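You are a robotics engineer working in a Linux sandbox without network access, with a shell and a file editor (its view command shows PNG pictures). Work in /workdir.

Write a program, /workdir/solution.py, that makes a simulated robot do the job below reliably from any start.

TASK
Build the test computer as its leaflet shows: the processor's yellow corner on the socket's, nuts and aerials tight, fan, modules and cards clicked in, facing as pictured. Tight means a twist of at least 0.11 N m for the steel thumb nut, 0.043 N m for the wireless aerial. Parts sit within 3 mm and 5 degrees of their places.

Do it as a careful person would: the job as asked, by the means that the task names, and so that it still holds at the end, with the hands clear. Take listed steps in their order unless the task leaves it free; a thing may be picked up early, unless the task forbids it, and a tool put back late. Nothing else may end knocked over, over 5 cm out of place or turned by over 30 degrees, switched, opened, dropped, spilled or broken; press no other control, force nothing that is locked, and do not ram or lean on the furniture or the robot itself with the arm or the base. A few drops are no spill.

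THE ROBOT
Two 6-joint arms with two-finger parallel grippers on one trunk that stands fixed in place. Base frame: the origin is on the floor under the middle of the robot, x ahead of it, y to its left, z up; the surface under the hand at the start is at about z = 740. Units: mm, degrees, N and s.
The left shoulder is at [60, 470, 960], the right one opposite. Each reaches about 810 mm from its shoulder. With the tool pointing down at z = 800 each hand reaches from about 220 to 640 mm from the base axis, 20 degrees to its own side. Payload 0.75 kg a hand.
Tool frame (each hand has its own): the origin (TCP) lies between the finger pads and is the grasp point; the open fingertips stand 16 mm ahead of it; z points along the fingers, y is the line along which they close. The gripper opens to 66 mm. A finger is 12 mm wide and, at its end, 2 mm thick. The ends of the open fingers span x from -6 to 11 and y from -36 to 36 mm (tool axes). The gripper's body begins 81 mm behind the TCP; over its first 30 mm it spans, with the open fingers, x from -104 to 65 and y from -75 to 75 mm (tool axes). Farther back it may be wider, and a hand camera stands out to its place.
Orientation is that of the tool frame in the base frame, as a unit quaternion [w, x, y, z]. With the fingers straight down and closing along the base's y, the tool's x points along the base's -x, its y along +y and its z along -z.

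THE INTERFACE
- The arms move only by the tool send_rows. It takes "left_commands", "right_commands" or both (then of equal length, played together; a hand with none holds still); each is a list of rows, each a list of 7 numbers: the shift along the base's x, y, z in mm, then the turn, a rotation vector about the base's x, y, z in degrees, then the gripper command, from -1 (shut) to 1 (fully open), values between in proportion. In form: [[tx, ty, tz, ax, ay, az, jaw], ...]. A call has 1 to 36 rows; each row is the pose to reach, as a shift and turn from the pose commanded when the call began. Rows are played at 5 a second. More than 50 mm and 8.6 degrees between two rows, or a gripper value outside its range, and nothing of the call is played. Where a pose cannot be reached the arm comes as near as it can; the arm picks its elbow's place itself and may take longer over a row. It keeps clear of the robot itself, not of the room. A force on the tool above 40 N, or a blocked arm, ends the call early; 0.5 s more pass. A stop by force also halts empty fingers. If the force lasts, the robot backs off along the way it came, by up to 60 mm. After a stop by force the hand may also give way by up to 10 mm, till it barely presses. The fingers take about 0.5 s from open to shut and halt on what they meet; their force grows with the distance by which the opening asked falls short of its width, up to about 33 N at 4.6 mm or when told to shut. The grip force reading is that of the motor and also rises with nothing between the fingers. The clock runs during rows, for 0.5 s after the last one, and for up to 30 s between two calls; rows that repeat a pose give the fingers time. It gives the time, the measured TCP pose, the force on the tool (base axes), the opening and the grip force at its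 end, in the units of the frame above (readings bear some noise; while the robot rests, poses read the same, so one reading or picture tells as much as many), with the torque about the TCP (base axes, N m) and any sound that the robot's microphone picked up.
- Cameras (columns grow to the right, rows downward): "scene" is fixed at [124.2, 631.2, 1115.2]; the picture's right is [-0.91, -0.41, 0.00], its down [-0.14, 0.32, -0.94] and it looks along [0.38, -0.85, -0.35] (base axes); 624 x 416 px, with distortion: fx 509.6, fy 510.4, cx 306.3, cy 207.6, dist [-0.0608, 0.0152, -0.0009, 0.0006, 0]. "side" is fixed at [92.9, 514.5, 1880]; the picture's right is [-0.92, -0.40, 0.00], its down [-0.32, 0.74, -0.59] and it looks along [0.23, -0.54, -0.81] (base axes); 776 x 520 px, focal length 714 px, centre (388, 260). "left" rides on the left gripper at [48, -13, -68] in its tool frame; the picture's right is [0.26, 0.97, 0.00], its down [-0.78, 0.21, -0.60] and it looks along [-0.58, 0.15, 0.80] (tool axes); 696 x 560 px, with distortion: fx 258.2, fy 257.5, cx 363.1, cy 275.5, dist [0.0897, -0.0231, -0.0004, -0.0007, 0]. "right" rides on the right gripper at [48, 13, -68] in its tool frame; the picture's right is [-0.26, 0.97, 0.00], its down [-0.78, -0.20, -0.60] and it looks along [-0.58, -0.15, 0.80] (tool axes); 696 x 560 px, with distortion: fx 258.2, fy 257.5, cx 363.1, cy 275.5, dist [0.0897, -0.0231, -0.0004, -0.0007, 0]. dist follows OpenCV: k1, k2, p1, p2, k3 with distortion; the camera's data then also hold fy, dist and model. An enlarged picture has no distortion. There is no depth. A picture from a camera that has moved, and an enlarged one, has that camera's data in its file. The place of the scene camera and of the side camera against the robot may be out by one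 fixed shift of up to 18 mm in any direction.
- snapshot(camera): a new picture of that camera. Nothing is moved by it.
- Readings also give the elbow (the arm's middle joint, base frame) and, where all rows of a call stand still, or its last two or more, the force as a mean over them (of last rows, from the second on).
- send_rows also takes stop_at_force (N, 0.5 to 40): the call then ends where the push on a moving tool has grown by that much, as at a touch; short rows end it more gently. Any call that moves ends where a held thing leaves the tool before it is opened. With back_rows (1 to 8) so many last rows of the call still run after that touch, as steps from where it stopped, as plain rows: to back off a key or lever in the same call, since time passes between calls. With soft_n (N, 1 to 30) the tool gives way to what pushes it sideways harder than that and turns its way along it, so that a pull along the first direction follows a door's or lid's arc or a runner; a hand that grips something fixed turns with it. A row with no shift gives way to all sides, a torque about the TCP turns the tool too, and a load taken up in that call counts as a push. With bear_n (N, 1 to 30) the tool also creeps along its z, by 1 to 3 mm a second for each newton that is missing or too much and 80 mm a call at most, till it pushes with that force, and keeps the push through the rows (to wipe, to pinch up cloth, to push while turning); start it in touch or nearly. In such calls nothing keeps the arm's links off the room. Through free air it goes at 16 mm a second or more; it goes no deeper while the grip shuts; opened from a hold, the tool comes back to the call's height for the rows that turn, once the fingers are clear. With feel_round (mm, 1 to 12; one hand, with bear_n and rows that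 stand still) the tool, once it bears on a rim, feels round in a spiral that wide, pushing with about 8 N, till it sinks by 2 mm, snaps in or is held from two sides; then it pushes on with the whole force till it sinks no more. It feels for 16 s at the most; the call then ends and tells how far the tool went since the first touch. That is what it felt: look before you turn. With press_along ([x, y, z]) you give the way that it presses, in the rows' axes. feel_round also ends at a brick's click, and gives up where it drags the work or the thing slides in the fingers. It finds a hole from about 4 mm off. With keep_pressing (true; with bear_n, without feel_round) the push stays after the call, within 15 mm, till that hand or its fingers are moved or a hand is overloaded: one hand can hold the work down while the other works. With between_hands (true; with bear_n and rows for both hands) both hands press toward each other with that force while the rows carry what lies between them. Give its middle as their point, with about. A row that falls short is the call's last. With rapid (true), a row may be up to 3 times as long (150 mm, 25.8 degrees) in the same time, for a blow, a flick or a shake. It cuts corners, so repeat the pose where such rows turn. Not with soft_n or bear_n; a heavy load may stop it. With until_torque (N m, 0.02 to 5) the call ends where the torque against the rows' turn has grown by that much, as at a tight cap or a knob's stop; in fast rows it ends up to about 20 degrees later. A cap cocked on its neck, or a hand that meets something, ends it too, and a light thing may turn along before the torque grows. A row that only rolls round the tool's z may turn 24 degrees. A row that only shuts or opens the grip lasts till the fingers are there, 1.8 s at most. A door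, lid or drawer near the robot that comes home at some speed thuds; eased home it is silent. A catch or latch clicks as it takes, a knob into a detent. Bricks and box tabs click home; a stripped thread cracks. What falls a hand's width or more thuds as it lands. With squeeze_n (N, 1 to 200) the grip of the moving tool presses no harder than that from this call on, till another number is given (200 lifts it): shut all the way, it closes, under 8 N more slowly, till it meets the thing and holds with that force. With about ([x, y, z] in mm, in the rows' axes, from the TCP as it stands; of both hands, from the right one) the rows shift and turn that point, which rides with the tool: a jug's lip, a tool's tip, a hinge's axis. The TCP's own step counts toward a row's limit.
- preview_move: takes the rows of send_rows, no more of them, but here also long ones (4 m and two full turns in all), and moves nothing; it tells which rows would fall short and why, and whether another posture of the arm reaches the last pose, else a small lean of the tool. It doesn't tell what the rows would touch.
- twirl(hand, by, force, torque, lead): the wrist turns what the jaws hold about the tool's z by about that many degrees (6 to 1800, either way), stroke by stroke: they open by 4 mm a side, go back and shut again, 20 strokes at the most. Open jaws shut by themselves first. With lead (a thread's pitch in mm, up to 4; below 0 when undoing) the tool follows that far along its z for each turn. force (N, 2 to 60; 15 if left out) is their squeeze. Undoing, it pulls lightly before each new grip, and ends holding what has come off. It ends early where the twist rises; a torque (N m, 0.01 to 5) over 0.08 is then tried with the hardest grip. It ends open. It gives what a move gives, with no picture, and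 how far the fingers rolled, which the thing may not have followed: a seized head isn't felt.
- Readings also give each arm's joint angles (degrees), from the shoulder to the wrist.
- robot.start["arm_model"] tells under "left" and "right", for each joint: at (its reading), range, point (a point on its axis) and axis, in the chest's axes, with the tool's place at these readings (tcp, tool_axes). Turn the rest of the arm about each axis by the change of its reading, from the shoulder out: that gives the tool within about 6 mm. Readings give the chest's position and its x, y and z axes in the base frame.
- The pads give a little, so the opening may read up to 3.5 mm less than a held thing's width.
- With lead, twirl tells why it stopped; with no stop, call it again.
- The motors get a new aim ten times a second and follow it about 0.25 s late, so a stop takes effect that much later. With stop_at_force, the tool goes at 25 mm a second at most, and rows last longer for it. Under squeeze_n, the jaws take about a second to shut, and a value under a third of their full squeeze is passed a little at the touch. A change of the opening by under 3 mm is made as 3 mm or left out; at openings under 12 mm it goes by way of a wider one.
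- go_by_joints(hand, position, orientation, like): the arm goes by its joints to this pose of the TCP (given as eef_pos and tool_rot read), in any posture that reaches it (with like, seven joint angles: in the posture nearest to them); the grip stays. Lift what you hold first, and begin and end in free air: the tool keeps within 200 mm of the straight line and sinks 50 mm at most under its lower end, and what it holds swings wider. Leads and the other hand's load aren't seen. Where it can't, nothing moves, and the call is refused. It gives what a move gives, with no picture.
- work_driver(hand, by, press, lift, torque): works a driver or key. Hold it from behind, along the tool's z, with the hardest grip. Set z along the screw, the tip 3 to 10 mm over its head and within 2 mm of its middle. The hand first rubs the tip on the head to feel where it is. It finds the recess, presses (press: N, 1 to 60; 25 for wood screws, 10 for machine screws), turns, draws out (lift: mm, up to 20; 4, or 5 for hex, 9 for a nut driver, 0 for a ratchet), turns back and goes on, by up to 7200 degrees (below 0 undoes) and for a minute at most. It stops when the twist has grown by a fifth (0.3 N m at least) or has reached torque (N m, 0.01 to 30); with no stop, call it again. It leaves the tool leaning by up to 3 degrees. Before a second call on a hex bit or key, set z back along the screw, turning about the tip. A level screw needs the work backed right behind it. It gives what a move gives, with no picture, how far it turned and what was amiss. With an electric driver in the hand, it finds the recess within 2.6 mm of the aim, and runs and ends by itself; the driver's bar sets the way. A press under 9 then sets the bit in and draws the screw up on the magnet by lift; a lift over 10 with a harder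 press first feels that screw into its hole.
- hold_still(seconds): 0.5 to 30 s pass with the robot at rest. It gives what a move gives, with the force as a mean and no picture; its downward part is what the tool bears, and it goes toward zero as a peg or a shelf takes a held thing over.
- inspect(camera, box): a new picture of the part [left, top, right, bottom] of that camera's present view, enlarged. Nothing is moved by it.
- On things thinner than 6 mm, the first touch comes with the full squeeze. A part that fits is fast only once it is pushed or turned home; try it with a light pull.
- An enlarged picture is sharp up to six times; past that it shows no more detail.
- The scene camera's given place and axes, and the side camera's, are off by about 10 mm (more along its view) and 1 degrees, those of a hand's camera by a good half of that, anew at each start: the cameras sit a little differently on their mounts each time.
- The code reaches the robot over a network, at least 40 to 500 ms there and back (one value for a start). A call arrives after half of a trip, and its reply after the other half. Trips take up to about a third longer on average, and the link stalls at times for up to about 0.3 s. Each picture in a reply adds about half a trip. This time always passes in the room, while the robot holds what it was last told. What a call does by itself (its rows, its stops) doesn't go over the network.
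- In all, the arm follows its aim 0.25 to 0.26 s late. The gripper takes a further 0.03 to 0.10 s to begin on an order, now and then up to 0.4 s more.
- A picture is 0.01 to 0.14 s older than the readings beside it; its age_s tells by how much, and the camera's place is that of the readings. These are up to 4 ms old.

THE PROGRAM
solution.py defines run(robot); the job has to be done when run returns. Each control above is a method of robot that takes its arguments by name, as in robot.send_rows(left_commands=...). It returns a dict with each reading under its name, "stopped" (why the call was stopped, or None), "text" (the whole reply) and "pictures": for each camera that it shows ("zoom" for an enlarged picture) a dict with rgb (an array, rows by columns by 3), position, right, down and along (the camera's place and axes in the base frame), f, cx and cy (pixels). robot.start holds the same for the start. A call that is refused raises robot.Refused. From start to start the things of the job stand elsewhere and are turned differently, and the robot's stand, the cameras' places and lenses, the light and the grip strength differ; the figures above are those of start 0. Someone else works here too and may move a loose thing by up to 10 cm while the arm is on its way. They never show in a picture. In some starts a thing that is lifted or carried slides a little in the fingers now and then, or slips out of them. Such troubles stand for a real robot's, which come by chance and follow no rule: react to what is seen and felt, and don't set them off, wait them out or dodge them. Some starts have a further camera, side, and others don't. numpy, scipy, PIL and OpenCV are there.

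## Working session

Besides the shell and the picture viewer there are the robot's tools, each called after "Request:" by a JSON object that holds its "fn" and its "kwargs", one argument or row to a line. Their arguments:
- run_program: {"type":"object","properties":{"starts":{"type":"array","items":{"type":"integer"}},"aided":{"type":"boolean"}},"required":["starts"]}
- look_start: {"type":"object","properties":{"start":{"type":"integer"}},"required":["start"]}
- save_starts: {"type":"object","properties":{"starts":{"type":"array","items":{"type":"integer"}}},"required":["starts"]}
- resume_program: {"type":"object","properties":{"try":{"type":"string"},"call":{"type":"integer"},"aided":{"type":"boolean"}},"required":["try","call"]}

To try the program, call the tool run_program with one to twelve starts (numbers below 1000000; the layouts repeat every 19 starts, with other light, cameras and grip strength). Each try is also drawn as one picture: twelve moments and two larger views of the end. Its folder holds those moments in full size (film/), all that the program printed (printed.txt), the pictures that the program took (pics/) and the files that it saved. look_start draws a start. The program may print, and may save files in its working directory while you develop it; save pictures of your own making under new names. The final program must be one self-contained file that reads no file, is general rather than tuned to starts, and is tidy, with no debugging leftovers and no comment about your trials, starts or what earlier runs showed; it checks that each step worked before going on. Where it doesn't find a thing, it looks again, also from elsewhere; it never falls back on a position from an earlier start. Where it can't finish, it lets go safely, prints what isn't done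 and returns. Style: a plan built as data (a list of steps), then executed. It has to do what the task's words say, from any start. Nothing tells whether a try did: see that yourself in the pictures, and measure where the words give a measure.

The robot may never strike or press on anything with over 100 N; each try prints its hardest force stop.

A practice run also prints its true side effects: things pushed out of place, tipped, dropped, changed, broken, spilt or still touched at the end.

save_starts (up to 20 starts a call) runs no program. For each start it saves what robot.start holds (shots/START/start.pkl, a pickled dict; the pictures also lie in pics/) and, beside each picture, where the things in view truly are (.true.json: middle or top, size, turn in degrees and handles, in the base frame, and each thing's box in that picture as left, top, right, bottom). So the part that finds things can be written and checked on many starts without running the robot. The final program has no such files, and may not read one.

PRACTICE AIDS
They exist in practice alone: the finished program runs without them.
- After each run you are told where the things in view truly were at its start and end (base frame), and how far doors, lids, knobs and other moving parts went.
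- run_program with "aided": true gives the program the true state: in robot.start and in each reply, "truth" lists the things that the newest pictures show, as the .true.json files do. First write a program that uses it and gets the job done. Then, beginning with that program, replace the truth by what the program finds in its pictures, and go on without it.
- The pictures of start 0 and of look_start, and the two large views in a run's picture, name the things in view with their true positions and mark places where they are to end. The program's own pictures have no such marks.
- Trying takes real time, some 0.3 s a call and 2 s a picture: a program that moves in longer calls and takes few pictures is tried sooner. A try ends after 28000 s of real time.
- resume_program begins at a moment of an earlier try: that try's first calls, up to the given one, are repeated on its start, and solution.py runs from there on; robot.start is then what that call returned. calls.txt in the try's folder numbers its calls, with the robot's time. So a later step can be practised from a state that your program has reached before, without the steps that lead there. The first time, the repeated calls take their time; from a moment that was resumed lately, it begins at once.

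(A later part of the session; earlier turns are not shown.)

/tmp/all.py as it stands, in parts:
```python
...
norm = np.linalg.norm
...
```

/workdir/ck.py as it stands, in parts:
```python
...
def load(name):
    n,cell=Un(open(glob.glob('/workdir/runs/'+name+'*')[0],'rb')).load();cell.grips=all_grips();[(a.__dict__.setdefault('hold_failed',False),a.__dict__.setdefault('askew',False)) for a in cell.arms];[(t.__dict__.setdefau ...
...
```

```bash
cd /workdir; ls runs/058_start84 runs/058_start84/film; wc -l runs/058_start84/calls.txt; grep -vE "(send_rows|snapshot|inspect)$" runs/058_start84/calls.txt | tail -40; ls runs/058_start84/pics | wc -l; ls runs/058_start84/pics | tail -5; cat runs/058_start84/printed.txt
```

```text
runs/058_start84:
calls.txt
film
film.png
pics
printed.txt
solution.py

runs/058_start84/film:
00_0s.png
01_55s.png
02_123s.png
03_243s.png
04_383s.png
05_618s.png
06_955s.png
07_1179s.png
08_1450s.png
09_1787s.png
10_2318s.png
11_2728s.png
1577 runs/058_start84/calls.txt
1 0.8 s go_by_joints
2 1.6 s go_by_joints
16 38.0 s go_by_joints
24 49.1 s go_by_joints
47 90.4 s go_by_joints
274 523.5 s go_by_joints
464 907.8 s go_by_joints
482 932.4 s go_by_joints
808 1478.6 s go_by_joints
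822 1497.5 s go_by_joints
910 1644.1 s go_by_joints
1177 2077.9 s go_by_joints
1433 2520.4 s go_by_joints
1442 2532.6 s go_by_joints
1454 2549.1 s go_by_joints
858
981_right.png
982_zoom.json
982_zoom.png
994_right.json
994_right.png
far aerial tight: the right hand did not get hold of the aerial
far aerial tight: the right hand did not get hold of the aerial
far aerial tight: the right hand did not get hold of the aerial
far aerial tight: the right hand did not get hold of the aerial
far aerial tight: the right hand did not get hold of the aerial
far aerial tight: the right hand did not get hold of the aerial
far aerial tight: the right hand did not get hold of the aerial
far aerial tight: the right hand did not get hold of the aerial
far aerial tight: the right hand did not get hold of the aerial
far aerial tight: the right hand did not get hold of the aerial
far aerial tight: the right hand did not get hold of the aerial
far aerial tight: the right hand did not get hold of the aerial
Not done, as a step has failed too often: far aerial tight, near aerial tight
```

View /workdir/runs/058_start84/film.png

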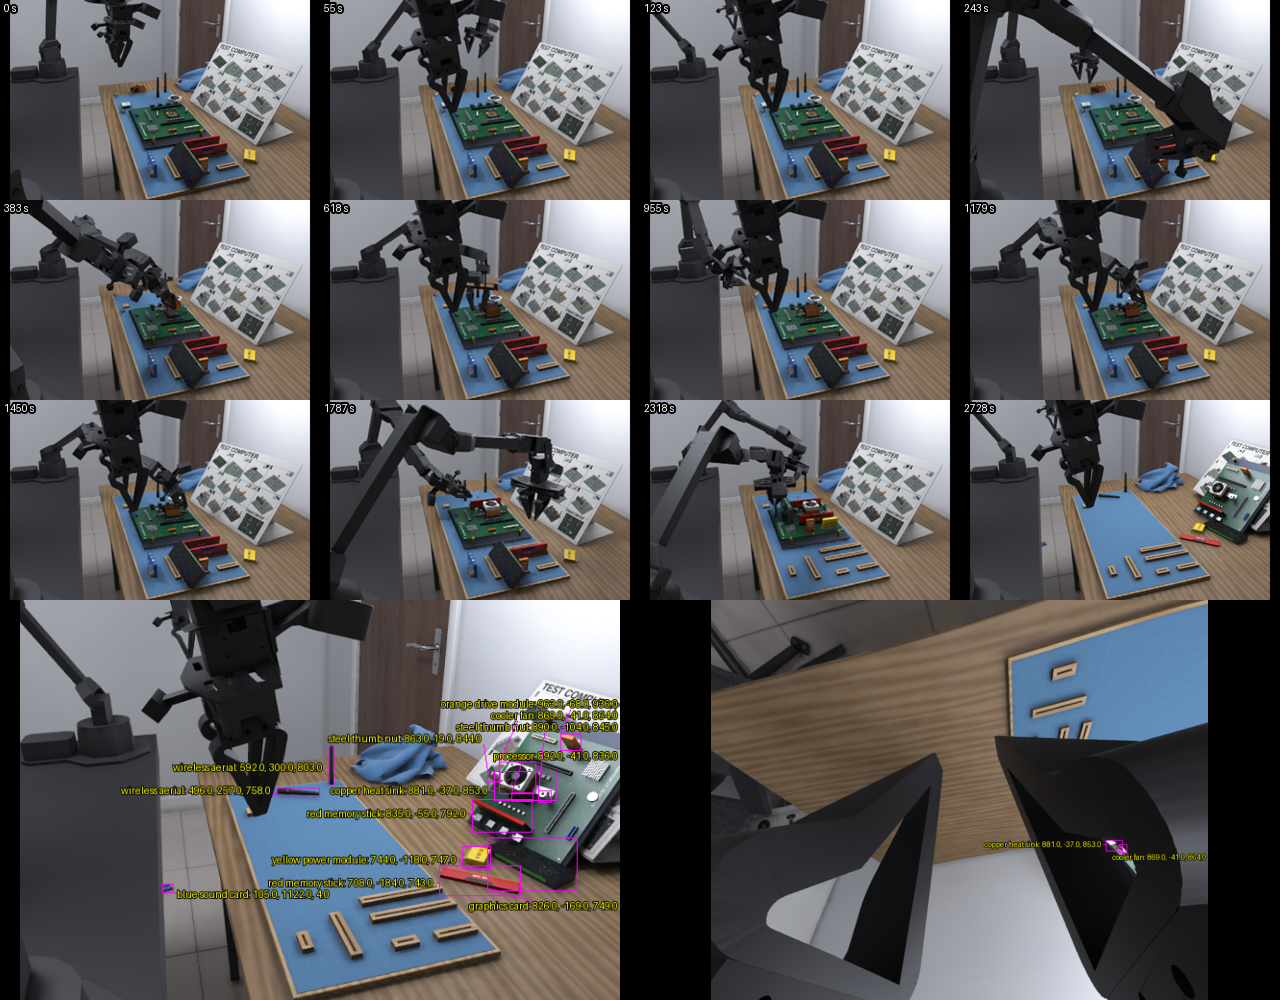

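```bash
cd /workdir; ls runs/058_start84/pics/*.png | sed 's/.*\///' | sort -n | awk -F_ '$1>=1300' | tr '\n' ' '; echo; sed -n '1395,1475p' runs/058_start84/calls.txt | tr '\n' ';'
```

```text
1310_left.png 1317_left.png 1318_zoom.png 1319_right.png 1320_zoom.png 1321_left.png 1322_zoom.png 1323_right.png 1324_zoom.png 1325_left.png 1326_zoom.png 1327_right.png 1328_zoom.png 1345_left.png 1346_right.png 1347_zoom.png 1348_left.png 1349_right.png 1350_zoom.png 1352_right.png 1353_zoom.png 1355_right.png 1356_zoom.png 1360_right.png 1361_zoom.png 1369_right.png 1373_right.png 1374_zoom.png 1375_left.png 1376_zoom.png 1401_right.png 1402_zoom.png 1403_left.png 1404_zoom.png 1406_left.png 1407_zoom.png 1409_left.png 1410_zoom.png 1415_left.png 1416_zoom.png 1424_left.png 1427_left.png 1428_left.png 1439_right.png 1440_zoom.png 1442_right.png 1443_zoom.png 1444_zoom.png 1450_right.png 1451_zoom.png 1452_zoom.png 1460_right.png 1463_right.png 1464_left.png 1465_zoom.png 1466_right.png 1467_left.png 1468_zoom.png 1480_right.png 1481_left.png 1482_zoom.png 1485_right.png 1486_zoom.png 1487_zoom.png 1488_left.png 1489_zoom.png 1494_right.png 1504_right.png 1512_right.png 1524_right.png 1543_right.png 1553_right.png 1563_right.png 1573_right.png 1587_right.png 1605_right.png 1615_right.png 1625_right.png 1635_right.png 
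1395 2466.4 s snapshot;1396 2466.6 s snapshot;1397 2466.7 s inspect;1398 2466.9 s snapshot;1399 2467.1 s snapshot;1400 2467.3 s inspect;1401 2470.4 s send_rows;1402 2471.6 s send_rows;1403 2472.8 s send_rows;1404 2474.2 s send_rows;1405 2475.4 s send_rows;1406 2476.6 s send_rows;1407 2477.8 s send_rows;1408 2479.0 s send_rows;1409 2480.2 s send_rows;1410 2481.4 s send_rows;1411 2482.6 s send_rows;1412 2482.7 s snapshot;1413 2482.9 s snapshot;1414 2483.1 s inspect;1415 2485.9 s send_rows;1416 2489.6 s send_rows;1417 2489.7 s snapshot;1418 2489.8 s inspect;1419 2490.1 s inspect;1420 2490.4 s snapshot;1421 2490.5 s inspect;1422 2496.6 s send_rows;1423 2497.6 s send_rows;1424 2505.6 s send_rows;1425 2509.2 s send_rows;1426 2509.3 s snapshot;1427 2511.5 s send_rows;1428 2512.7 s send_rows;1429 2513.9 s send_rows;1430 2515.3 s send_rows;1431 2516.9 s send_rows;1432 2519.1 s send_rows;1433 2520.4 s go_by_joints;1434 2521.6 s send_rows;1435 2523.8 s send_rows;1436 2523.9 s snapshot;1437 2525.6 s send_rows;1438 2526.8 s send_rows;1439 2529.0 s send_rows;1440 2530.1 s send_rows;1441 2531.8 s send_rows;1442 2532.6 s go_by_joints;1443 2534.0 s send_rows;1444 2534.1 s snapshot;1445 2536.2 s send_rows;1446 2537.4 s send_rows;1447 2538.6 s send_rows;1448 2540.0 s send_rows;1449 2541.6 s send_rows;1450 2543.2 s send_rows;1451 2545.7 s send_rows;1452 2546.7 s send_rows;1453 2548.3 s send_rows;1454 2549.1 s go_by_joints;1455 2550.5 s send_rows;1456 2550.6 s snapshot;1457 2552.7 s send_rows;1458 2553.9 s send_rows;1459 2555.1 s send_rows;1460 2556.5 s send_rows;1461 2557.9 s send_rows;1462 2559.1 s send_rows;1463 2560.3 s send_rows;1464 2561.7 s send_rows;1465 2563.1 s send_rows;1466 2564.3 s send_rows;1467 2565.5 s send_rows;1468 2567.0 s send_rows;1469 2568.8 s send_rows;1470 2570.5 s send_rows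;1471 2572.7 s send_rows;1472 2573.8 s send_rows;1473 2575.4 s send_rows;1474 2575.4 s snapshot;1475 2577.6 s send_rows;
```

```bash
cd /workdir; cat src/q_build.py
```

```text
from p_hold import *


# ---------------------------------------------------------------- building the parts in

STROKE_STEP = 6     # degrees a row, in turning a part down its thread


class Thread(typing.NamedTuple):
    """How a part is turned tight."""
    travel: float       # how far the part goes down its thread
    pitch: float
    squeeze: float      # the grip, which slips before the thread can strip
    twist: float        # the torque at which a stroke ends


class Step(typing.NamedTuple):
    """One part to be built in."""
    title: str
    kind: Kind
    place: np.ndarray   # where the part comes to sit; one with a thread, before it is turned
    mouth: float        # how far above that it enters
    play: float         # by how much it may miss sideways there
    catch: float = 0.0  # how far above its place it meets a catch that it has to be pushed past
    thread: Thread = None
    onto: Kind = None   # the part that it lies on


def foot_of(part):
    """Some points at the lower end of a part, in its own frame."""
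    low = part.shape.points[part.shape.points[:, 2] < 5]
    return low[pick_some(12, len(low))]


def misfit(part, place, frame):
    """How far a pose is from a place: sideways, in height, in angle, and in the height of its body's highest corner."""
    step, body = offset(place, frame), part.shape.solids[0]
    angle = np.degrees(np.arccos(min(frame[2, 2], 1))) if part.kind.round else norm(step[3:])
    return np.array([norm(step[:2]), max(step[2], -0.4 * step[2]), angle, step[2] + np.abs(frame[2, :2]) @ body[3:5]])


def seen_at(cell, part, place, arms):
    """The pose near a place at which the hands' cameras see a part, and how well its edges support that."""
    views = cell.looks(arms, around(part, place))
    length = part.shape.solids[0, 3]
    starts = [place] + [place @ pose((0, 0, 2.5), ry(np.degrees(rise / length))) for rise in (-2.5, 2.5) if length > 30]
    return max((fit(part.shape, start, [view.close or view for view in views], (2.5, 1.5, 1, 0.6, 0.35),
                    (start, trust(1.5, 3)), hiders(cell, part)) for start in starts), key=lambda found: found[1])


def sits(cell, part, step):
    """Whether a part, as it was last seen, sits at a step's place; if so, it is taken to be just there."""
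    allowed = (4, 3, 8, 3.5) if step.catch else (2.2, 1.7, 4, 2.5)
    for place in step.place @ cell.grips[part.kind].alike:
        if (misfit(part, place, part.frame) < allowed).all():
            part.frame = place
            return True
    return False


def check_seat(cell, part, step, arms):
    """Makes sure by the look of it, from the side too if need be, that a part left at a step's place sits there."""
    left_at = part.frame
    for again in (False, True):
        if again:
            eyes = [(arms[0].tool @ arms[0].eye)[:3, 3]]
            arms = arms[0], vantage(cell, [cell.other(arms[0])], part, carry(left_at, foot_of(part)), eyes, -0.5)
        part.frame, support = seen_at(cell, part, left_at, arms)
        if support > 0.3 and sits(cell, part, step):
            return
        part.frame = left_at
    locate(cell, part)
    if not sits(cell, part, step):
        raise Setback(f"the {part.name} does not sit in its place")


def true_place(cell, step, arms):
    """A step's place, moved with the part that it lies on."""
    for base in cell.things:
        if step.onto and base.kind is step.onto:
            step_aside = offset(base.frame, seen_at(cell, base, base.frame, arms)[0])
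            return nudged(step.place, np.clip(step_aside * [1, 1, 0, 0, 0, 1], -1.3, 1.3))
    return step.place


def set_in(cell, part, step):
    """Lines a held part up with its place, lowers it, clicks it in where that is asked, and lets go."""
    arm, foot = part.holder, foot_of(part)
    carry_over(cell, part, step.place, step.mouth + np.array([14, 20, 9]))
    watcher = vantage(cell, [cell.other(arm)], part, carry(part.frame, foot), [(arm.tool @ arm.eye)[:3, 3]], -0.5)
    goal, cell.heard, lengthwise = true_place(cell, step, (arm, watcher)), "", 0
    for attempt in range(5):
        gauge(cell, part, watcher)
        place, gap = place_for_hand(cell, part, goal)
        aim = place @ pose((lengthwise, 0, 0))
        cell.land(arm, above(aim, step.mouth - 1) @ inverse(arm.in_hand), DOWN, (8, 4), carry(arm.in_hand, foot),
                  (step.play, 2.5), relax=False)
        ease_down(cell, part, aim, step.catch, 1 if step.catch and attempt % 2 == 0 else 4)
        aside, height, angle, _ = misfit(part, aim, part.frame)
        if step.catch and height < step.mouth + 1.5 and aside < 3.5 and angle < 6:
            if attempt == 3:
                cell.feel_in(arm, 26)
            else:
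                push_home(cell, part, aim, 28 if attempt else 24)
        if "snap" not in cell.heard:
            gauge(cell, part, watcher)
        height = part.frame[2, 3] - place[2, 3]
        if "snap" in cell.heard or (not step.catch and abs(height) < min(0.5 * step.mouth, 2)):
            let_go(cell, arm, gap, place)
            return check_seat(cell, part, step, (arm, watcher))
        rise = 2 * part.shape.solids[0, 3] * part.frame[2, 0]     # the end that stands higher has missed
        lengthwise = np.clip(0.5 * lengthwise - 0.4 * rise, -1.2, 1.2)
        cell.line(arm, above(arm.tool, step.mouth + 14 - height), 5, relax=True)
    raise Setback(f"the {part.name} does not go in")


def put_down(cell, part, place):
    """Lays a held part on a free spot."""
    arm = part.holder
    carry_over(cell, part, place, (20, 15, 30))
    gauge(cell, part)
    place, gap = place_for_hand(cell, part, place)
    cell.close_in(arm, above(place, 2) @ inverse(arm.in_hand), DOWN, (10, 5))
    ease_down(cell, part, place, -5, 1)
    let_go(cell, arm, gap, place)


def hand_over(cell, part, grip, width, place):
    """Holds a part out at a place, where the other hand takes it by a grip."""
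    giver, taker = part.holder, cell.other(part.holder)
    cell.travel(giver, place @ inverse(giver.in_hand))
    check_hold(giver)
    take(cell, taker, part, grip, width, min(width + 10, OPEN))
    let_go(cell, giver, min(giver.width + 10, OPEN))
    gauge(cell, part)


def bring(cell, part, goal, pushed=False):
    """Takes a part from grip to grip till it is held by one that suits a goal; without a goal, sets it aside."""
    for _ in range(12):
        arm, grips, action, target = Transfer(cell, part, goal, pushed).solve()
        if not part.holder:
            pick_up(cell, arm, part, grips)
        elif action == "hand over":
            hand_over(cell, part, *target)
        elif action == "put down":
            put_down(cell, part, target)
            if goal is None:
                return
            locate(cell, part)
        else:
            return
    raise Setback(f"the {part.name} does not get into a fitting grip")


def longest_run(good):
    """Where the longest stretch of true values begins, and its length, for each row."""
    lengths = np.zeros((len(good), good.shape[1] + 1), int)
    for column in reversed(range(good.shape[1])):
        lengths[:, column] = (lengths[:, column + 1] + 1) * good[:, column]
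    return lengths.argmax(1), lengths.max(1)


def best_stroke(cell, part, seat):
    """The arm, opening and tool poses, in the part's frame, that turn a round part clockwise by the most at one go."""
    grips = cell.grips[part.kind]
    grips = grips.only(grips.frames[:, 2, 2] < -0.25)
    turns = np.array([pose(rotation=rz(-angle)) for angle in range(0, 720, STROKE_STEP)])
    poses = turns @ grips.frames[:, None]
    prices = 25 * grips.flaws + 150 * (1 + grips.frames[:, 2, 2])
    options, best, least = [], (-np.inf, None), 2 - 0.5 * min(cell.setbacks, 3)
    for arm in cell.arms:
        good = arm.margin(above(seat, 12) @ poses) > least
        good[good] = (arm.margin(seat @ poses[good]) > least) & (arm.margin(backed(seat @ poses[good], 28)) > 0)
        worths = np.minimum(STROKE_STEP * longest_run(good)[1], 290) - prices
        options += [(worth, arm, index, good[index]) for index, worth in enumerate(worths) if good[index].any()]
    for hope, arm, index, good in sorted(options, key=lambda option: -option[0])[:150]:
        for spare, price in ((14, 0), (8, 25)) if hope > best[0] else ():
            balls = hand_balls(arm.sign, grips.widths[index] + spare)
            room = cell.room(carry_balls(seat @ poses[index, :len(turns) // 2], balls), [part]) - needed_room(balls)
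            (first,), (count,) = longest_run(good[None] & np.tile(room.min(1) > least, 2))
            count = min(count, 290 // STROKE_STEP)
            worth = STROKE_STEP * count - prices[index] - price
            if count > 3 and worth > best[0]:
                best = worth, (arm, grips.widths[index], spare, poses[index, first:first + count])
    if (best[1] is None or STROKE_STEP * len(best[1][-1]) < 66) and dare(cell, part.kind):
        return best_stroke(cell, part, seat)
    if best[1] is None:
        raise Setback(f"there is no room to turn the {part.name}")
    return best[1]


def tighten(cell, part, step):
    """Turns a part down its thread, stroke by stroke, till fresh grips meet the twist that is asked.

    The sooner that happens, the more often it has to; a stroke that stops at once after another counts twice.
    """
    thread, start = step.thread, step.place
    seat = above(start, -thread.travel)
    arm, width, spare, stroke = best_stroke(cell, part, seat)
    place = part.frame = above(start, -min(thread.pitch * part.turned / 360, thread.travel))
    cell.make_way(arm)
    approach(cell, arm, part, place @ stroke[0], width + spare)
    stopped, done, whole, first = False, 0, 360 * thread.travel / thread.pitch, part.turned
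    while part.firmness < (7 if part.turned < 0.85 * whole else 3 if part.turned < 1.5 * whole else 1):
        if part.turned > first:
            cell.send(arm, [arm.read_for(place @ grip) for grip in [*stroke[done::-1], stroke[0]]], relax=True)
        if part.turned > first + 1.6 * whole + 360:
            raise Setback(f"the {part.name} does not get tight")
        cell.look(arm)
        tool = place @ stroke[0]
        if (np.abs(carry(inverse(tool), arm.tool[:3, 3])) > (2, 1.3, 2.5)).any():
            cell.land(arm, tool, tool[:3, 2], (14, 8, 4) if part.turned == first else (7, 3.5), [(0, 0, TIP)], (1.3, 2))
        cell.jaws(arm, 0, squeeze_n=thread.squeeze)
        if not -4.5 < arm.gap - width < 2.5:
            cell.jaws(arm, width + spare, squeeze_n=200)
            draw_back(cell, arm, part)
            part.fitted = part.turned > 0       # till its thread has taken, it may have come off
            raise Setback(f"the {arm.side} hand did not get hold of the {part.name}")
        try:
            cell.send(arm, [arm.read_for(place @ grip) for grip in stroke[1:]], until_torque=thread.twist)
            done, stopped = len(stroke) - 1, False
            part.firmness *= part.turned > 0.85 * whole
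        except Stopped as stop:
            done = np.argmin([apart(place @ grip, arm.tool)[1] for grip in stroke])
            again, stopped = stopped and done <= 4, "torque" in str(stop)
            part.firmness += stopped * (1 + again)
        cell.jaws(arm, width + spare, squeeze_n=200)
        part.turned += STROKE_STEP * max(done, 1)
        place = part.frame = above(start, -min(thread.pitch * part.turned / 360, thread.travel))
    part.firmness = 0
    draw_back(cell, arm, part)
    check_seat(cell, part, step._replace(place=seat), (arm,))
```

```bash
cd /workdir; cat > t_.py <<'EOF'
import glob,re,json,numpy as np
from PIL import Image,ImageDraw
fs=sorted([f for f in glob.glob('runs/058_start84/pics/*.png') if 'zoom' not in f],key=lambda f:int(re.findall(r'(\d+)_',f.split('/')[-1])[0]))
fs=[f for f in fs if 1401<=int(f.split('/')[-1].split('_')[0])<=1563]
W,H=348,280;im=Image.new('RGB',(W*5,H*((len(fs)+4)//5)))
for i,f in enumerate(fs):
    p=Image.open(f).convert('RGB').resize((W,H));ImageDraw.Draw(p).text((4,4),f.split('/')[-1],fill=(255,255,0));im.paste(p,(i%5*W,i//5*H))
    d=json.load(open(f[:-3]+'json'));print(f.split('/')[-1],d['position'],d['along'])
im.save('/tmp/a.png')
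EOF
./py t_.py; sed -n '1325,1396p' runs/058_start84/calls.txt | tr '\n' ';'
```

```text
1401_right.png [401.0, 63.8, 936.0] [-0.1868, -0.3995, -0.8975]
1403_left.png [457.5, 193.7, 893.7] [-0.1585, -0.9605, -0.2285]
1406_left.png [479.4, 244.1, 979.1] [0.1262, -0.5339, -0.8361]
1409_left.png [476.1, 374.5, 893.4] [0.0697, -0.9925, -0.1007]
1415_left.png [478.1, 199.6, 901.7] [-0.1553, 0.4803, -0.8632]
1424_left.png [477.0, 190.9, 875.3] [-0.1507, 0.4796, -0.8645]
1427_left.png [373.6, 8.5, 880.8] [-0.402, -0.0847, -0.9117]
1428_left.png [373.6, 8.5, 880.9] [-0.4019, -0.0848, -0.9117]
1439_right.png [386.3, -107.0, 1010.7] [0.0944, 0.0152, -0.9954]
1442_right.png [130.2, -124.2, 956.5] [0.9528, 0.2998, -0.0482]
1450_right.png [267.5, -11.5, 880.0] [0.8332, -0.0092, -0.5528]
1460_right.png [282.4, -8.6, 854.8] [0.8375, -0.0018, -0.5464]
1463_right.png [503.1, -165.4, 887.5] [0.7847, 0.2168, -0.5808]
1464_left.png [449.6, -4.5, 943.1] [0.7481, -0.1776, -0.6394]
1466_right.png [503.1, -165.4, 887.5] [0.7847, 0.2168, -0.5807]
1467_left.png [449.7, -4.6, 943.2] [0.7483, -0.1777, -0.6392]
1480_right.png [502.5, -166.8, 866.9] [0.7801, 0.2163, -0.5871]
1481_left.png [450.7, -4.7, 945.2] [0.751, -0.1795, -0.6355]
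1485_right.png [475.3, -181.9, 953.7] [0.7835, 0.216, -0.5827]
1488_left.png [450.9, -4.7, 945.6] [0.7516, -0.1797, -0.6347]
1494_right.png [577.8, -228.7, 910.8] [-0.0862, 0.801, -0.5924]
1504_right.png [572.9, -214.8, 870.5] [-0.0904, 0.8022, -0.5902]
1512_right.png [578.1, -229.1, 912.8] [-0.0832, 0.8035, -0.5895]
1524_right.png [577.0, -229.3, 909.0] [-0.0879, 0.8034, -0.5889]
1543_right.png [577.4, -227.5, 912.1] [-0.0825, 0.8058, -0.5864]
1553_right.png [579.9, -229.1, 911.9] [-0.0814, 0.8054, -0.5871]
1563_right.png [578.0, -226.7, 913.1] [-0.0894, 0.8061, -0.5851]
1325 2319.7 s send_rows;1326 2320.9 s send_rows;1327 2322.1 s send_rows;1328 2323.5 s send_rows;1329 2324.9 s send_rows;1330 2326.3 s send_rows;1331 2327.8 s send_rows;1332 2329.0 s send_rows;1333 2331.4 s send_rows;1334 2331.5 s snapshot;1335 2331.6 s inspect;1336 2332.0 s snapshot;1337 2332.2 s inspect;1338 2336.7 s send_rows;1339 2336.8 s snapshot;1340 2336.9 s inspect;1341 2341.1 s send_rows;1342 2341.2 s snapshot;1343 2341.3 s inspect;1344 2354.6 s send_rows;1345 2355.8 s send_rows;1346 2363.9 s send_rows;1347 2368.1 s send_rows;1348 2368.2 s snapshot;1349 2368.3 s inspect;1350 2370.5 s send_rows;1351 2371.7 s send_rows;1352 2372.9 s send_rows;1353 2374.3 s send_rows;1354 2375.5 s send_rows;1355 2376.7 s send_rows;1356 2378.7 s send_rows;1357 2378.8 s snapshot;1358 2389.7 s send_rows;1359 2396.7 s send_rows;1360 2396.8 s snapshot;1361 2397.1 s snapshot;1362 2399.8 s send_rows;1363 2401.0 s send_rows;1364 2402.2 s send_rows;1365 2403.4 s send_rows;1366 2404.7 s send_rows;1367 2405.8 s send_rows;1368 2407.1 s send_rows;1369 2408.3 s send_rows;1370 2412.1 s send_rows;1371 2417.0 s send_rows;1372 2417.1 s snapshot;1373 2417.2 s inspect;1374 2424.7 s send_rows;1375 2424.7 s snapshot;1376 2424.9 s inspect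;1377 2425.1 s inspect;1378 2435.0 s send_rows;1379 2437.2 s send_rows;1380 2438.4 s send_rows;1381 2442.0 s send_rows;1382 2442.1 s snapshot;1383 2442.2 s inspect;1384 2442.4 s inspect;1385 2444.8 s send_rows;1386 2446.0 s send_rows;1387 2447.2 s send_rows;1388 2448.6 s send_rows;1389 2449.8 s send_rows;1390 2451.0 s send_rows;1391 2453.3 s send_rows;1392 2453.4 s snapshot;1393 2460.4 s send_rows;1394 2466.3 s send_rows;1395 2466.4 s snapshot;1396 2466.6 s snapshot;
```

View /tmp/a.png

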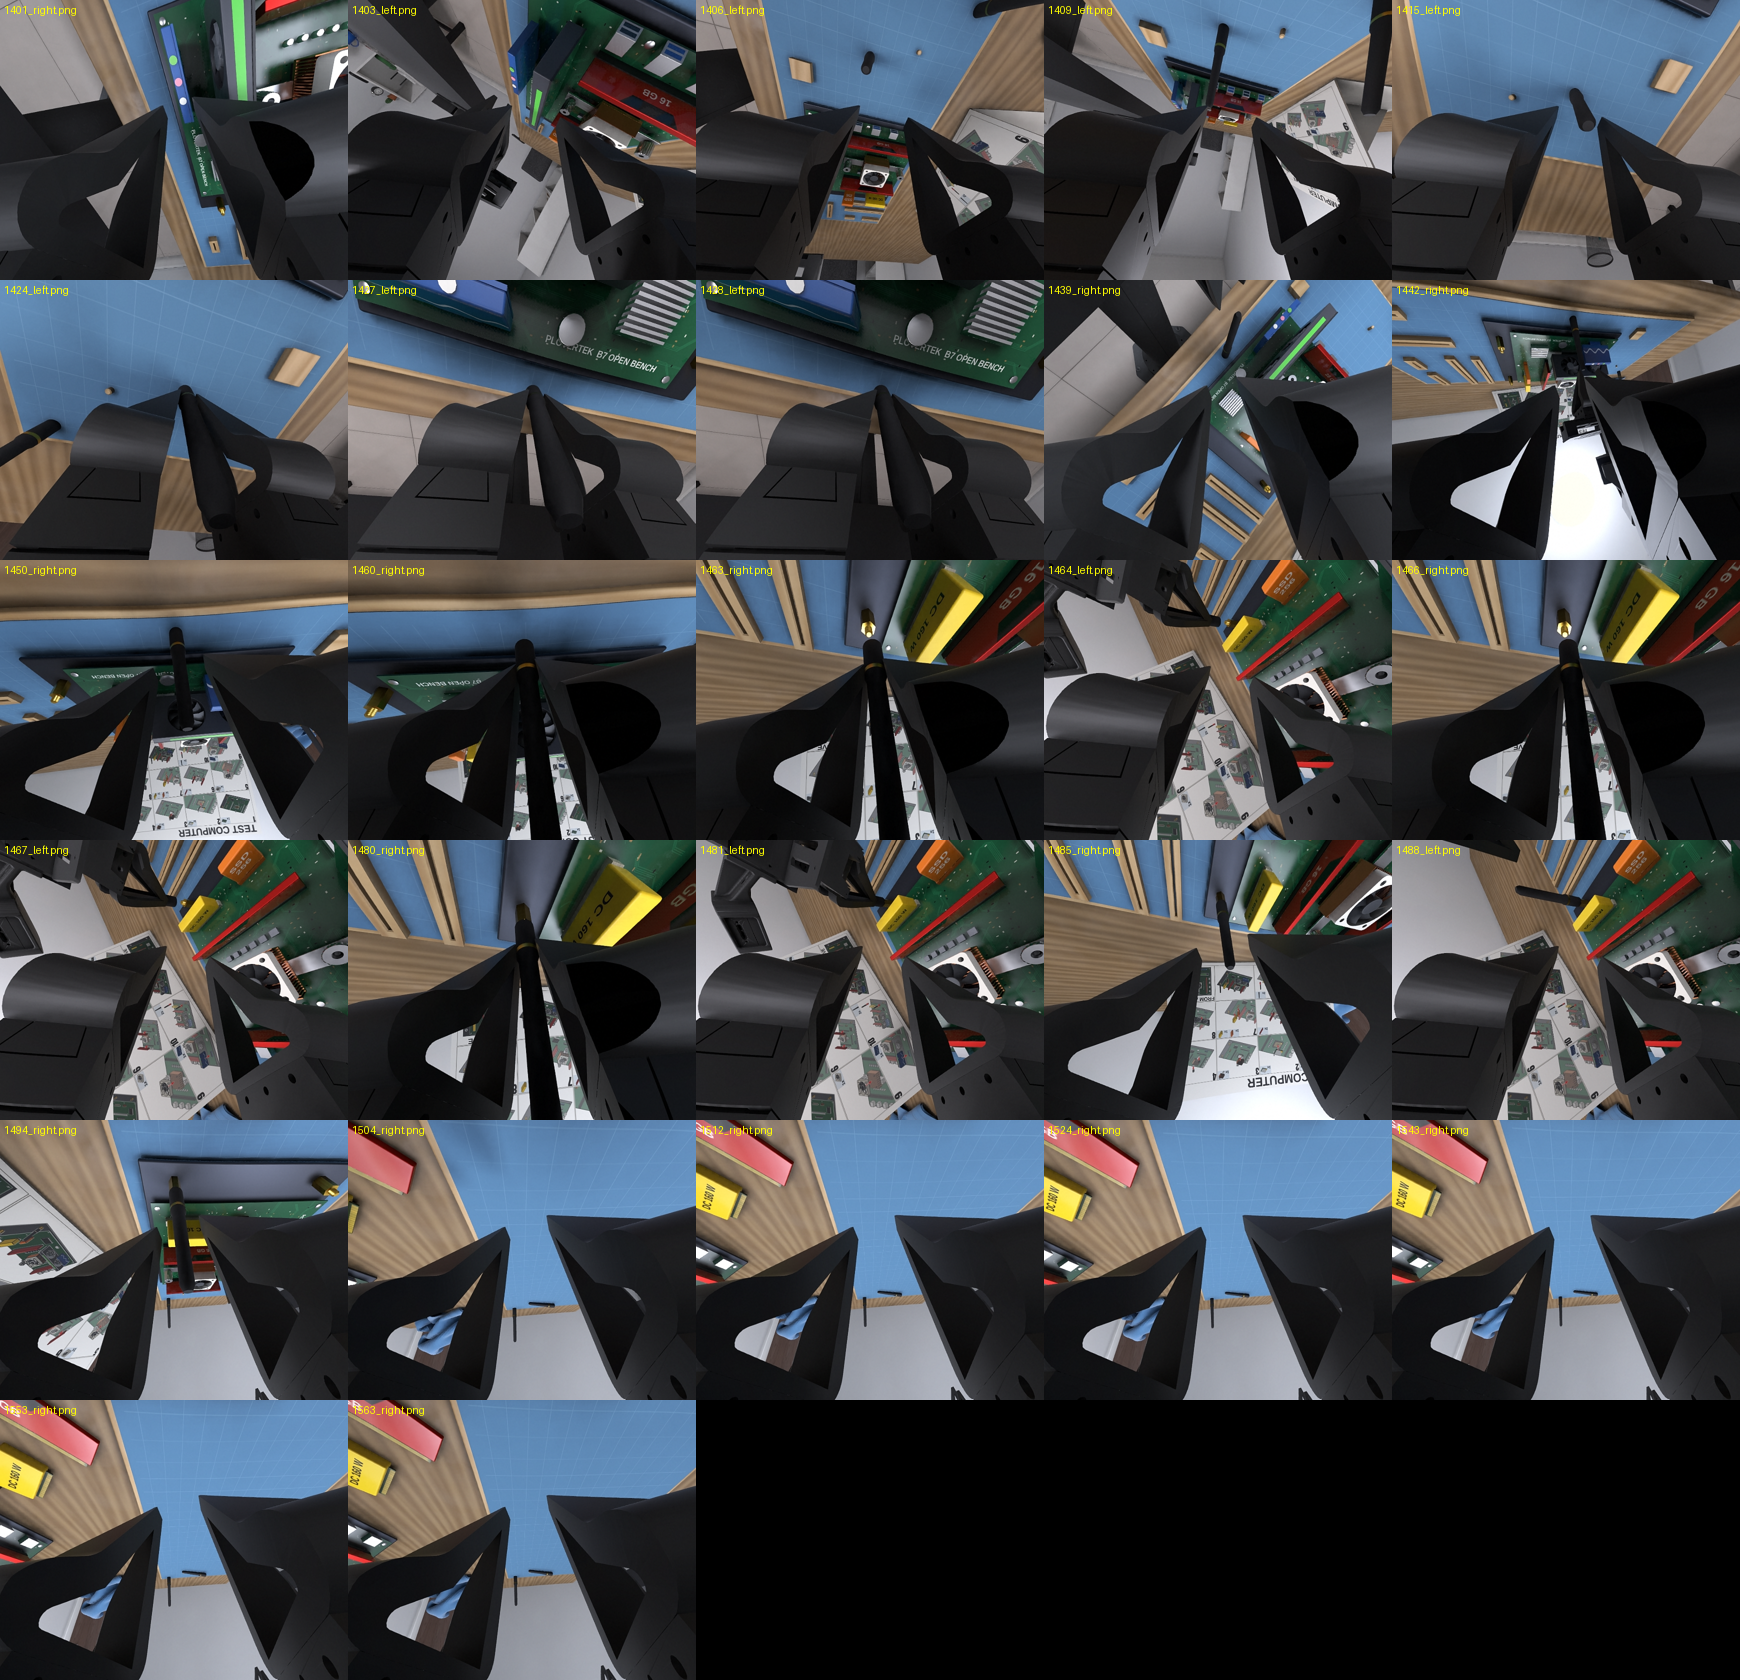

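```bash
cd /workdir; cat > solution.py <<'EOF'
def run(robot):
    print(robot.start["text"])
    for camera in ("scene", "right", "left"):
        robot.snapshot(camera=camera)
    robot.inspect(camera="right", box=[200, 100, 460, 320])
    reply = robot.send_rows(right_commands=[[0, 0, 0, 0, 0, -6.0 * k, -1] for k in range(1, 15)], until_torque=0.06)
    print(reply["text"])
    robot.snapshot(camera="scene")
EOF
```

```text
(no output)
```

Request:
{"fn": "resume_program", "kwargs": {
  "try": "058_start84",
  "call": 1431
}}

```text
start 84: the program ran to its end; ended at 2523 s after 6 calls; force stops 0; side effects: pc aerial1 is still touched; picture: runs/059_start84/film.png
truly, at the start (base frame, mm): processor middle [370.0, 180.0, 765.0], turned -90.0 degrees; copper heat sink middle [463.0, 358.0, 763.0], turned -45.0 degrees; steel thumb nut middle [344.0, 320.0, 759.0], turned -43.0 degrees; steel thumb nut middle [348.0, 128.0, 759.0], turned 18.0 degrees; cooler fan middle [599.0, 184.0, 759.0], turned -45.0 degrees; red memory stick middle [545.0, -205.0, 773.0], turned -90.0 degrees; red memory stick middle [546.0, -250.0, 773.0], turned -90.0 degrees; yellow power module middle [683.0, -283.0, 747.0], turned -36.0 degrees; orange drive module middle [500.0, -315.0, 778.0], turned -90.0 degrees; graphics card middle [456.0, -292.0, 778.0], turned 91.0 degrees; blue sound card middle [365.0, -272.0, 780.0], turned -90.0 degrees; wireless aerial middle [590.0, 300.0, 803.0], turned -90.0 degrees; wireless aerial middle [535.0, 245.0, 803.0], turned -90.0 degrees; test bench mainboard middle [490.0, -20.0, 774.0], turned -90.0 degrees; computer parts board middle [475.0, -20.0, 751.0], turned -90.0 degrees
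truly, at the end (base frame, mm): processor middle [521.0, 17.0, 776.0], turned -91.0 degrees; copper heat sink middle [520.0, 18.0, 794.0], turned 88.0 degrees; steel thumb nut middle [581.0, 16.0, 794.0], turned 132.0 degrees; steel thumb nut middle [461.0, 19.0, 794.0], turned -48.0 degrees; cooler fan middle [520.0, 18.0, 810.0], turned -2.0 degrees; red memory stick middle [522.0, 86.0, 790.0], turned 89.0 degrees; red memory stick middle [519.0, -50.0, 790.0], turned -92.0 degrees; yellow power module middle [550.0, -103.0, 792.0], turned -91.0 degrees; orange drive module middle [478.0, -101.0, 795.0], turned -91.0 degrees; graphics card middle [427.0, 33.0, 804.0], turned -91.0 degrees; blue sound card middle [386.0, 58.0, 797.0], turned -91.0 degrees; wireless aerial middle [591.0, 299.0, 803.0], turned -90.0 degrees; wireless aerial middle [566.0, -147.0, 835.0], turned -47.0 degrees; computer parts board middle [475.0, -21.0, 751.0], turned -90.0 degrees; test bench mainboard middle [484.0, -18.0, 774.0], turned -91.0 degrees; test computer leaflet middle [801.0, -10.0, 873.0], turned -81.0 degrees
time_s: 2516.9
left_eef_pos: [282.1, 450.3, 1068.3]
left_tool_rot: [0.076, -0.001, 0.997, -0.007]
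left_force: [-0.3, -0.2, -0.6]
left_mean force: [0.41, -0.39, -0.53]
left_torque: [-0.04, -0.07, 0.04]
left_finger_gap: 34.4
left_finger_force: 0.0
left_joint angles: [5.1, -31.7, 0.0, 118.0, 0.0, 85.0, 5.2]
left_elbow: [-45.9, 478.9, 1247.0]
right_eef_pos: [566.3, -148.1, 816.3]
right_tool_rot: [-0.079, 0.781, -0.604, -0.14]
right_force: [3.8, 2.3, 0.2]
right_mean force: [11.37, 5.8, -0.71]
right_torque: [-0.01, -0.11, -0.06]
right_finger_gap: 12.5
right_finger_force: 24.8
right_joint angles: [26.4, 63.5, 0.0, 33.3, 18.6, 82.6, -80.5]
right_elbow: [324.1, -339.1, 1040.9]
right joints allow a turn about the tool's z of: [250.0, -90.0]
chest position: [0.0, 0.0, 960.1]
chest axes: [[1.0, 0.0, -0.0001], [0.0, 1.0, 0.0], [0.0001, 0.0, 1.0]]
time_s: 2522.5
left_eef_pos: [282.1, 450.4, 1068.4]
left_tool_rot: [0.076, -0.001, 0.997, -0.007]
left_force: [-1.3, 0.3, -0.1]
left_torque: [-0.05, -0.06, 0.02]
left_finger_gap: 34.4
left_finger_force: 0.0
left_joint angles: [5.1, -31.7, 0.0, 118.0, 0.0, 85.0, 5.2]
left_elbow: [-45.9, 478.9, 1247.0]
right_eef_pos: [568.6, -149.1, 815.6]
right_tool_rot: [0.145, -0.18, 0.972, 0.03]
right_force: [8.1, 4.3, 0.9]
right_torque: [0.04, -0.04, -0.02]
right_finger_gap: 12.6
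right_finger_force: 24.7
right_joint angles: [33.3, 48.5, 0.0, 62.6, -4.0, 52.4, 14.2]
right_elbow: [281.0, -324.9, 1114.1]
right joints allow a turn about the tool's z of: [160.0, -190.0]
chest position: [0.0, 0.0, 960.1]
chest axes: [[1.0, 0.0, -0.0001], [0.0, 1.0, 0.0], [0.0001, 0.0, 1.0]]
```

```bash
cd /workdir; cp solution.py probe_1.py; cp clean_3.py solution.py; ls runs/059_start84/pics; cat > t_.py <<'EOF'
import glob
from PIL import Image,ImageDraw
fs=sorted(glob.glob('runs/059_start84/pics/*.png'))[-6:]+['runs/058_start84/pics/1486_zoom.png','runs/058_start84/pics/1489_zoom.png','runs/058_start84/pics/1494_right.png']
W,H=560,440;im=Image.new('RGB',(W*3,H*3))
for i,f in enumerate(fs):
    p=Image.open(f).convert('RGB').resize((W,H));ImageDraw.Draw(p).text((4,4),f.split('/')[-1],fill=(255,255,0));im.paste(p,(i%3*W,i//3*H))
im.save('/tmp/a.png')
EOF
./py t_.py
```

```text
1501_scene.json
1501_scene.png
1502_right.json
1502_right.png
1503_left.json
1503_left.png
1504_zoom.json
1504_zoom.png
1506_scene.json
1506_scene.png
```

View /tmp/a.png

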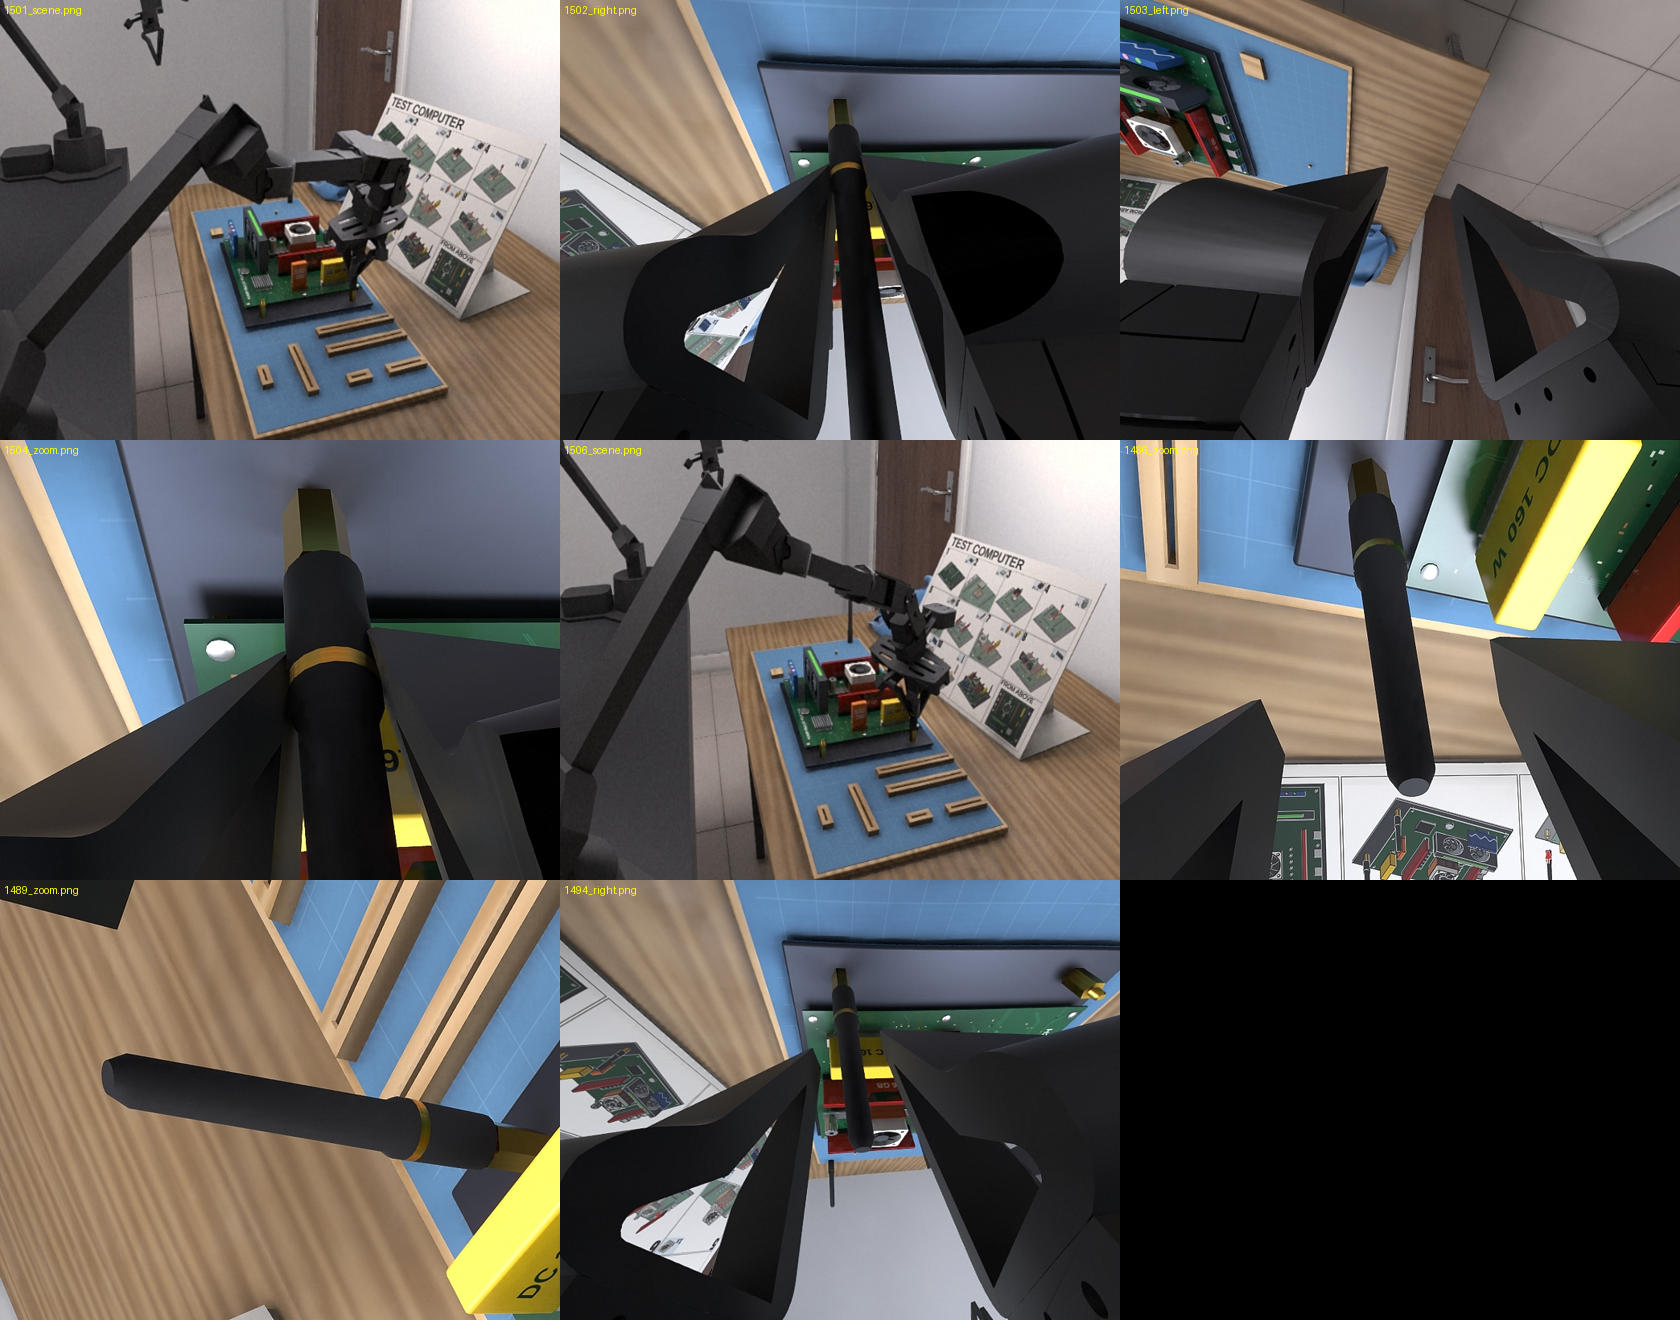

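```bash
cd /workdir; cat > solution.py <<'EOF'
import numpy as np
def run(robot):
    # strokes to and fro about axes that are a little off
    rng=np.random.default_rng(1)
    for trial in range(1):
        axis=np.array([0.05,-0.03,-1.0]);axis/=np.linalg.norm(axis)
        r=robot.send_rows(right_commands=[[0,0,0,*(6.0*k*axis).tolist(),-1] for k in range(1,25)],until_torque=0.06,about=[1.5,-1.5,0])
        print(r['stopped'],r['right_eef_pos'],r['right_force'],r['right_torque'],r['right_finger_gap'],r['text'].split('\n')[-1])
EOF
```

```text
(no output)
```

Request:
{"fn": "resume_program", "kwargs": {
  "try": "058_start84",
  "call": 1431
}}

```text
start 84: the program ran to its end; ended at 2525 s after 1 calls; force stops 0; side effects: pc aerial1 is still touched; picture: runs/060_start84/film.png
truly, at the start (base frame, mm): processor middle [370.0, 180.0, 765.0], turned -90.0 degrees; copper heat sink middle [463.0, 358.0, 763.0], turned -45.0 degrees; steel thumb nut middle [344.0, 320.0, 759.0], turned -43.0 degrees; steel thumb nut middle [348.0, 128.0, 759.0], turned 18.0 degrees; cooler fan middle [599.0, 184.0, 759.0], turned -45.0 degrees; red memory stick middle [545.0, -205.0, 773.0], turned -90.0 degrees; red memory stick middle [546.0, -250.0, 773.0], turned -90.0 degrees; yellow power module middle [683.0, -283.0, 747.0], turned -36.0 degrees; orange drive module middle [500.0, -315.0, 778.0], turned -90.0 degrees; graphics card middle [456.0, -292.0, 778.0], turned 91.0 degrees; blue sound card middle [365.0, -272.0, 780.0], turned -90.0 degrees; wireless aerial middle [590.0, 300.0, 803.0], turned -90.0 degrees; wireless aerial middle [535.0, 245.0, 803.0], turned -90.0 degrees; test bench mainboard middle [490.0, -20.0, 774.0],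 turned -90.0 degrees; computer parts board middle [475.0, -20.0, 751.0], turned -90.0 degrees
truly, at the end (base frame, mm): copper heat sink middle [519.0, 16.0, 794.0], turned 87.0 degrees; steel thumb nut middle [580.0, 14.0, 794.0], turned 132.0 degrees; steel thumb nut middle [460.0, 18.0, 794.0], turned -49.0 degrees; cooler fan middle [519.0, 16.0, 810.0], turned -3.0 degrees; red memory stick middle [522.0, 84.0, 790.0], turned 88.0 degrees; red memory stick middle [517.0, -52.0, 790.0], turned -92.0 degrees; yellow power module middle [548.0, -105.0, 792.0], turned -92.0 degrees; orange drive module middle [475.0, -102.0, 795.0], turned -92.0 degrees; graphics card middle [427.0, 33.0, 804.0], turned -92.0 degrees; blue sound card middle [386.0, 58.0, 797.0], turned -92.0 degrees; wireless aerial middle [591.0, 299.0, 803.0], turned -90.0 degrees; wireless aerial middle [564.0, -149.0, 835.0], turned -107.0 degrees; computer parts board middle [475.0, -21.0, 751.0], turned -90.0 degrees; test bench mainboard middle [483.0, -19.0, 774.0], turned -92.0 degrees; test computer leaflet middle [801.0, -10.0, 873.0], turned -81.0 degrees
None [567.0, -152.5, 819.6] [-10.9, -9.5, -0.7] [-0.02, 0.06, 0.05] 12.6 chest axes: [[1.0, 0.0, -0.0001], [0.0, 1.0, 0.0], [0.0001, 0.0, 1.0]]
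```

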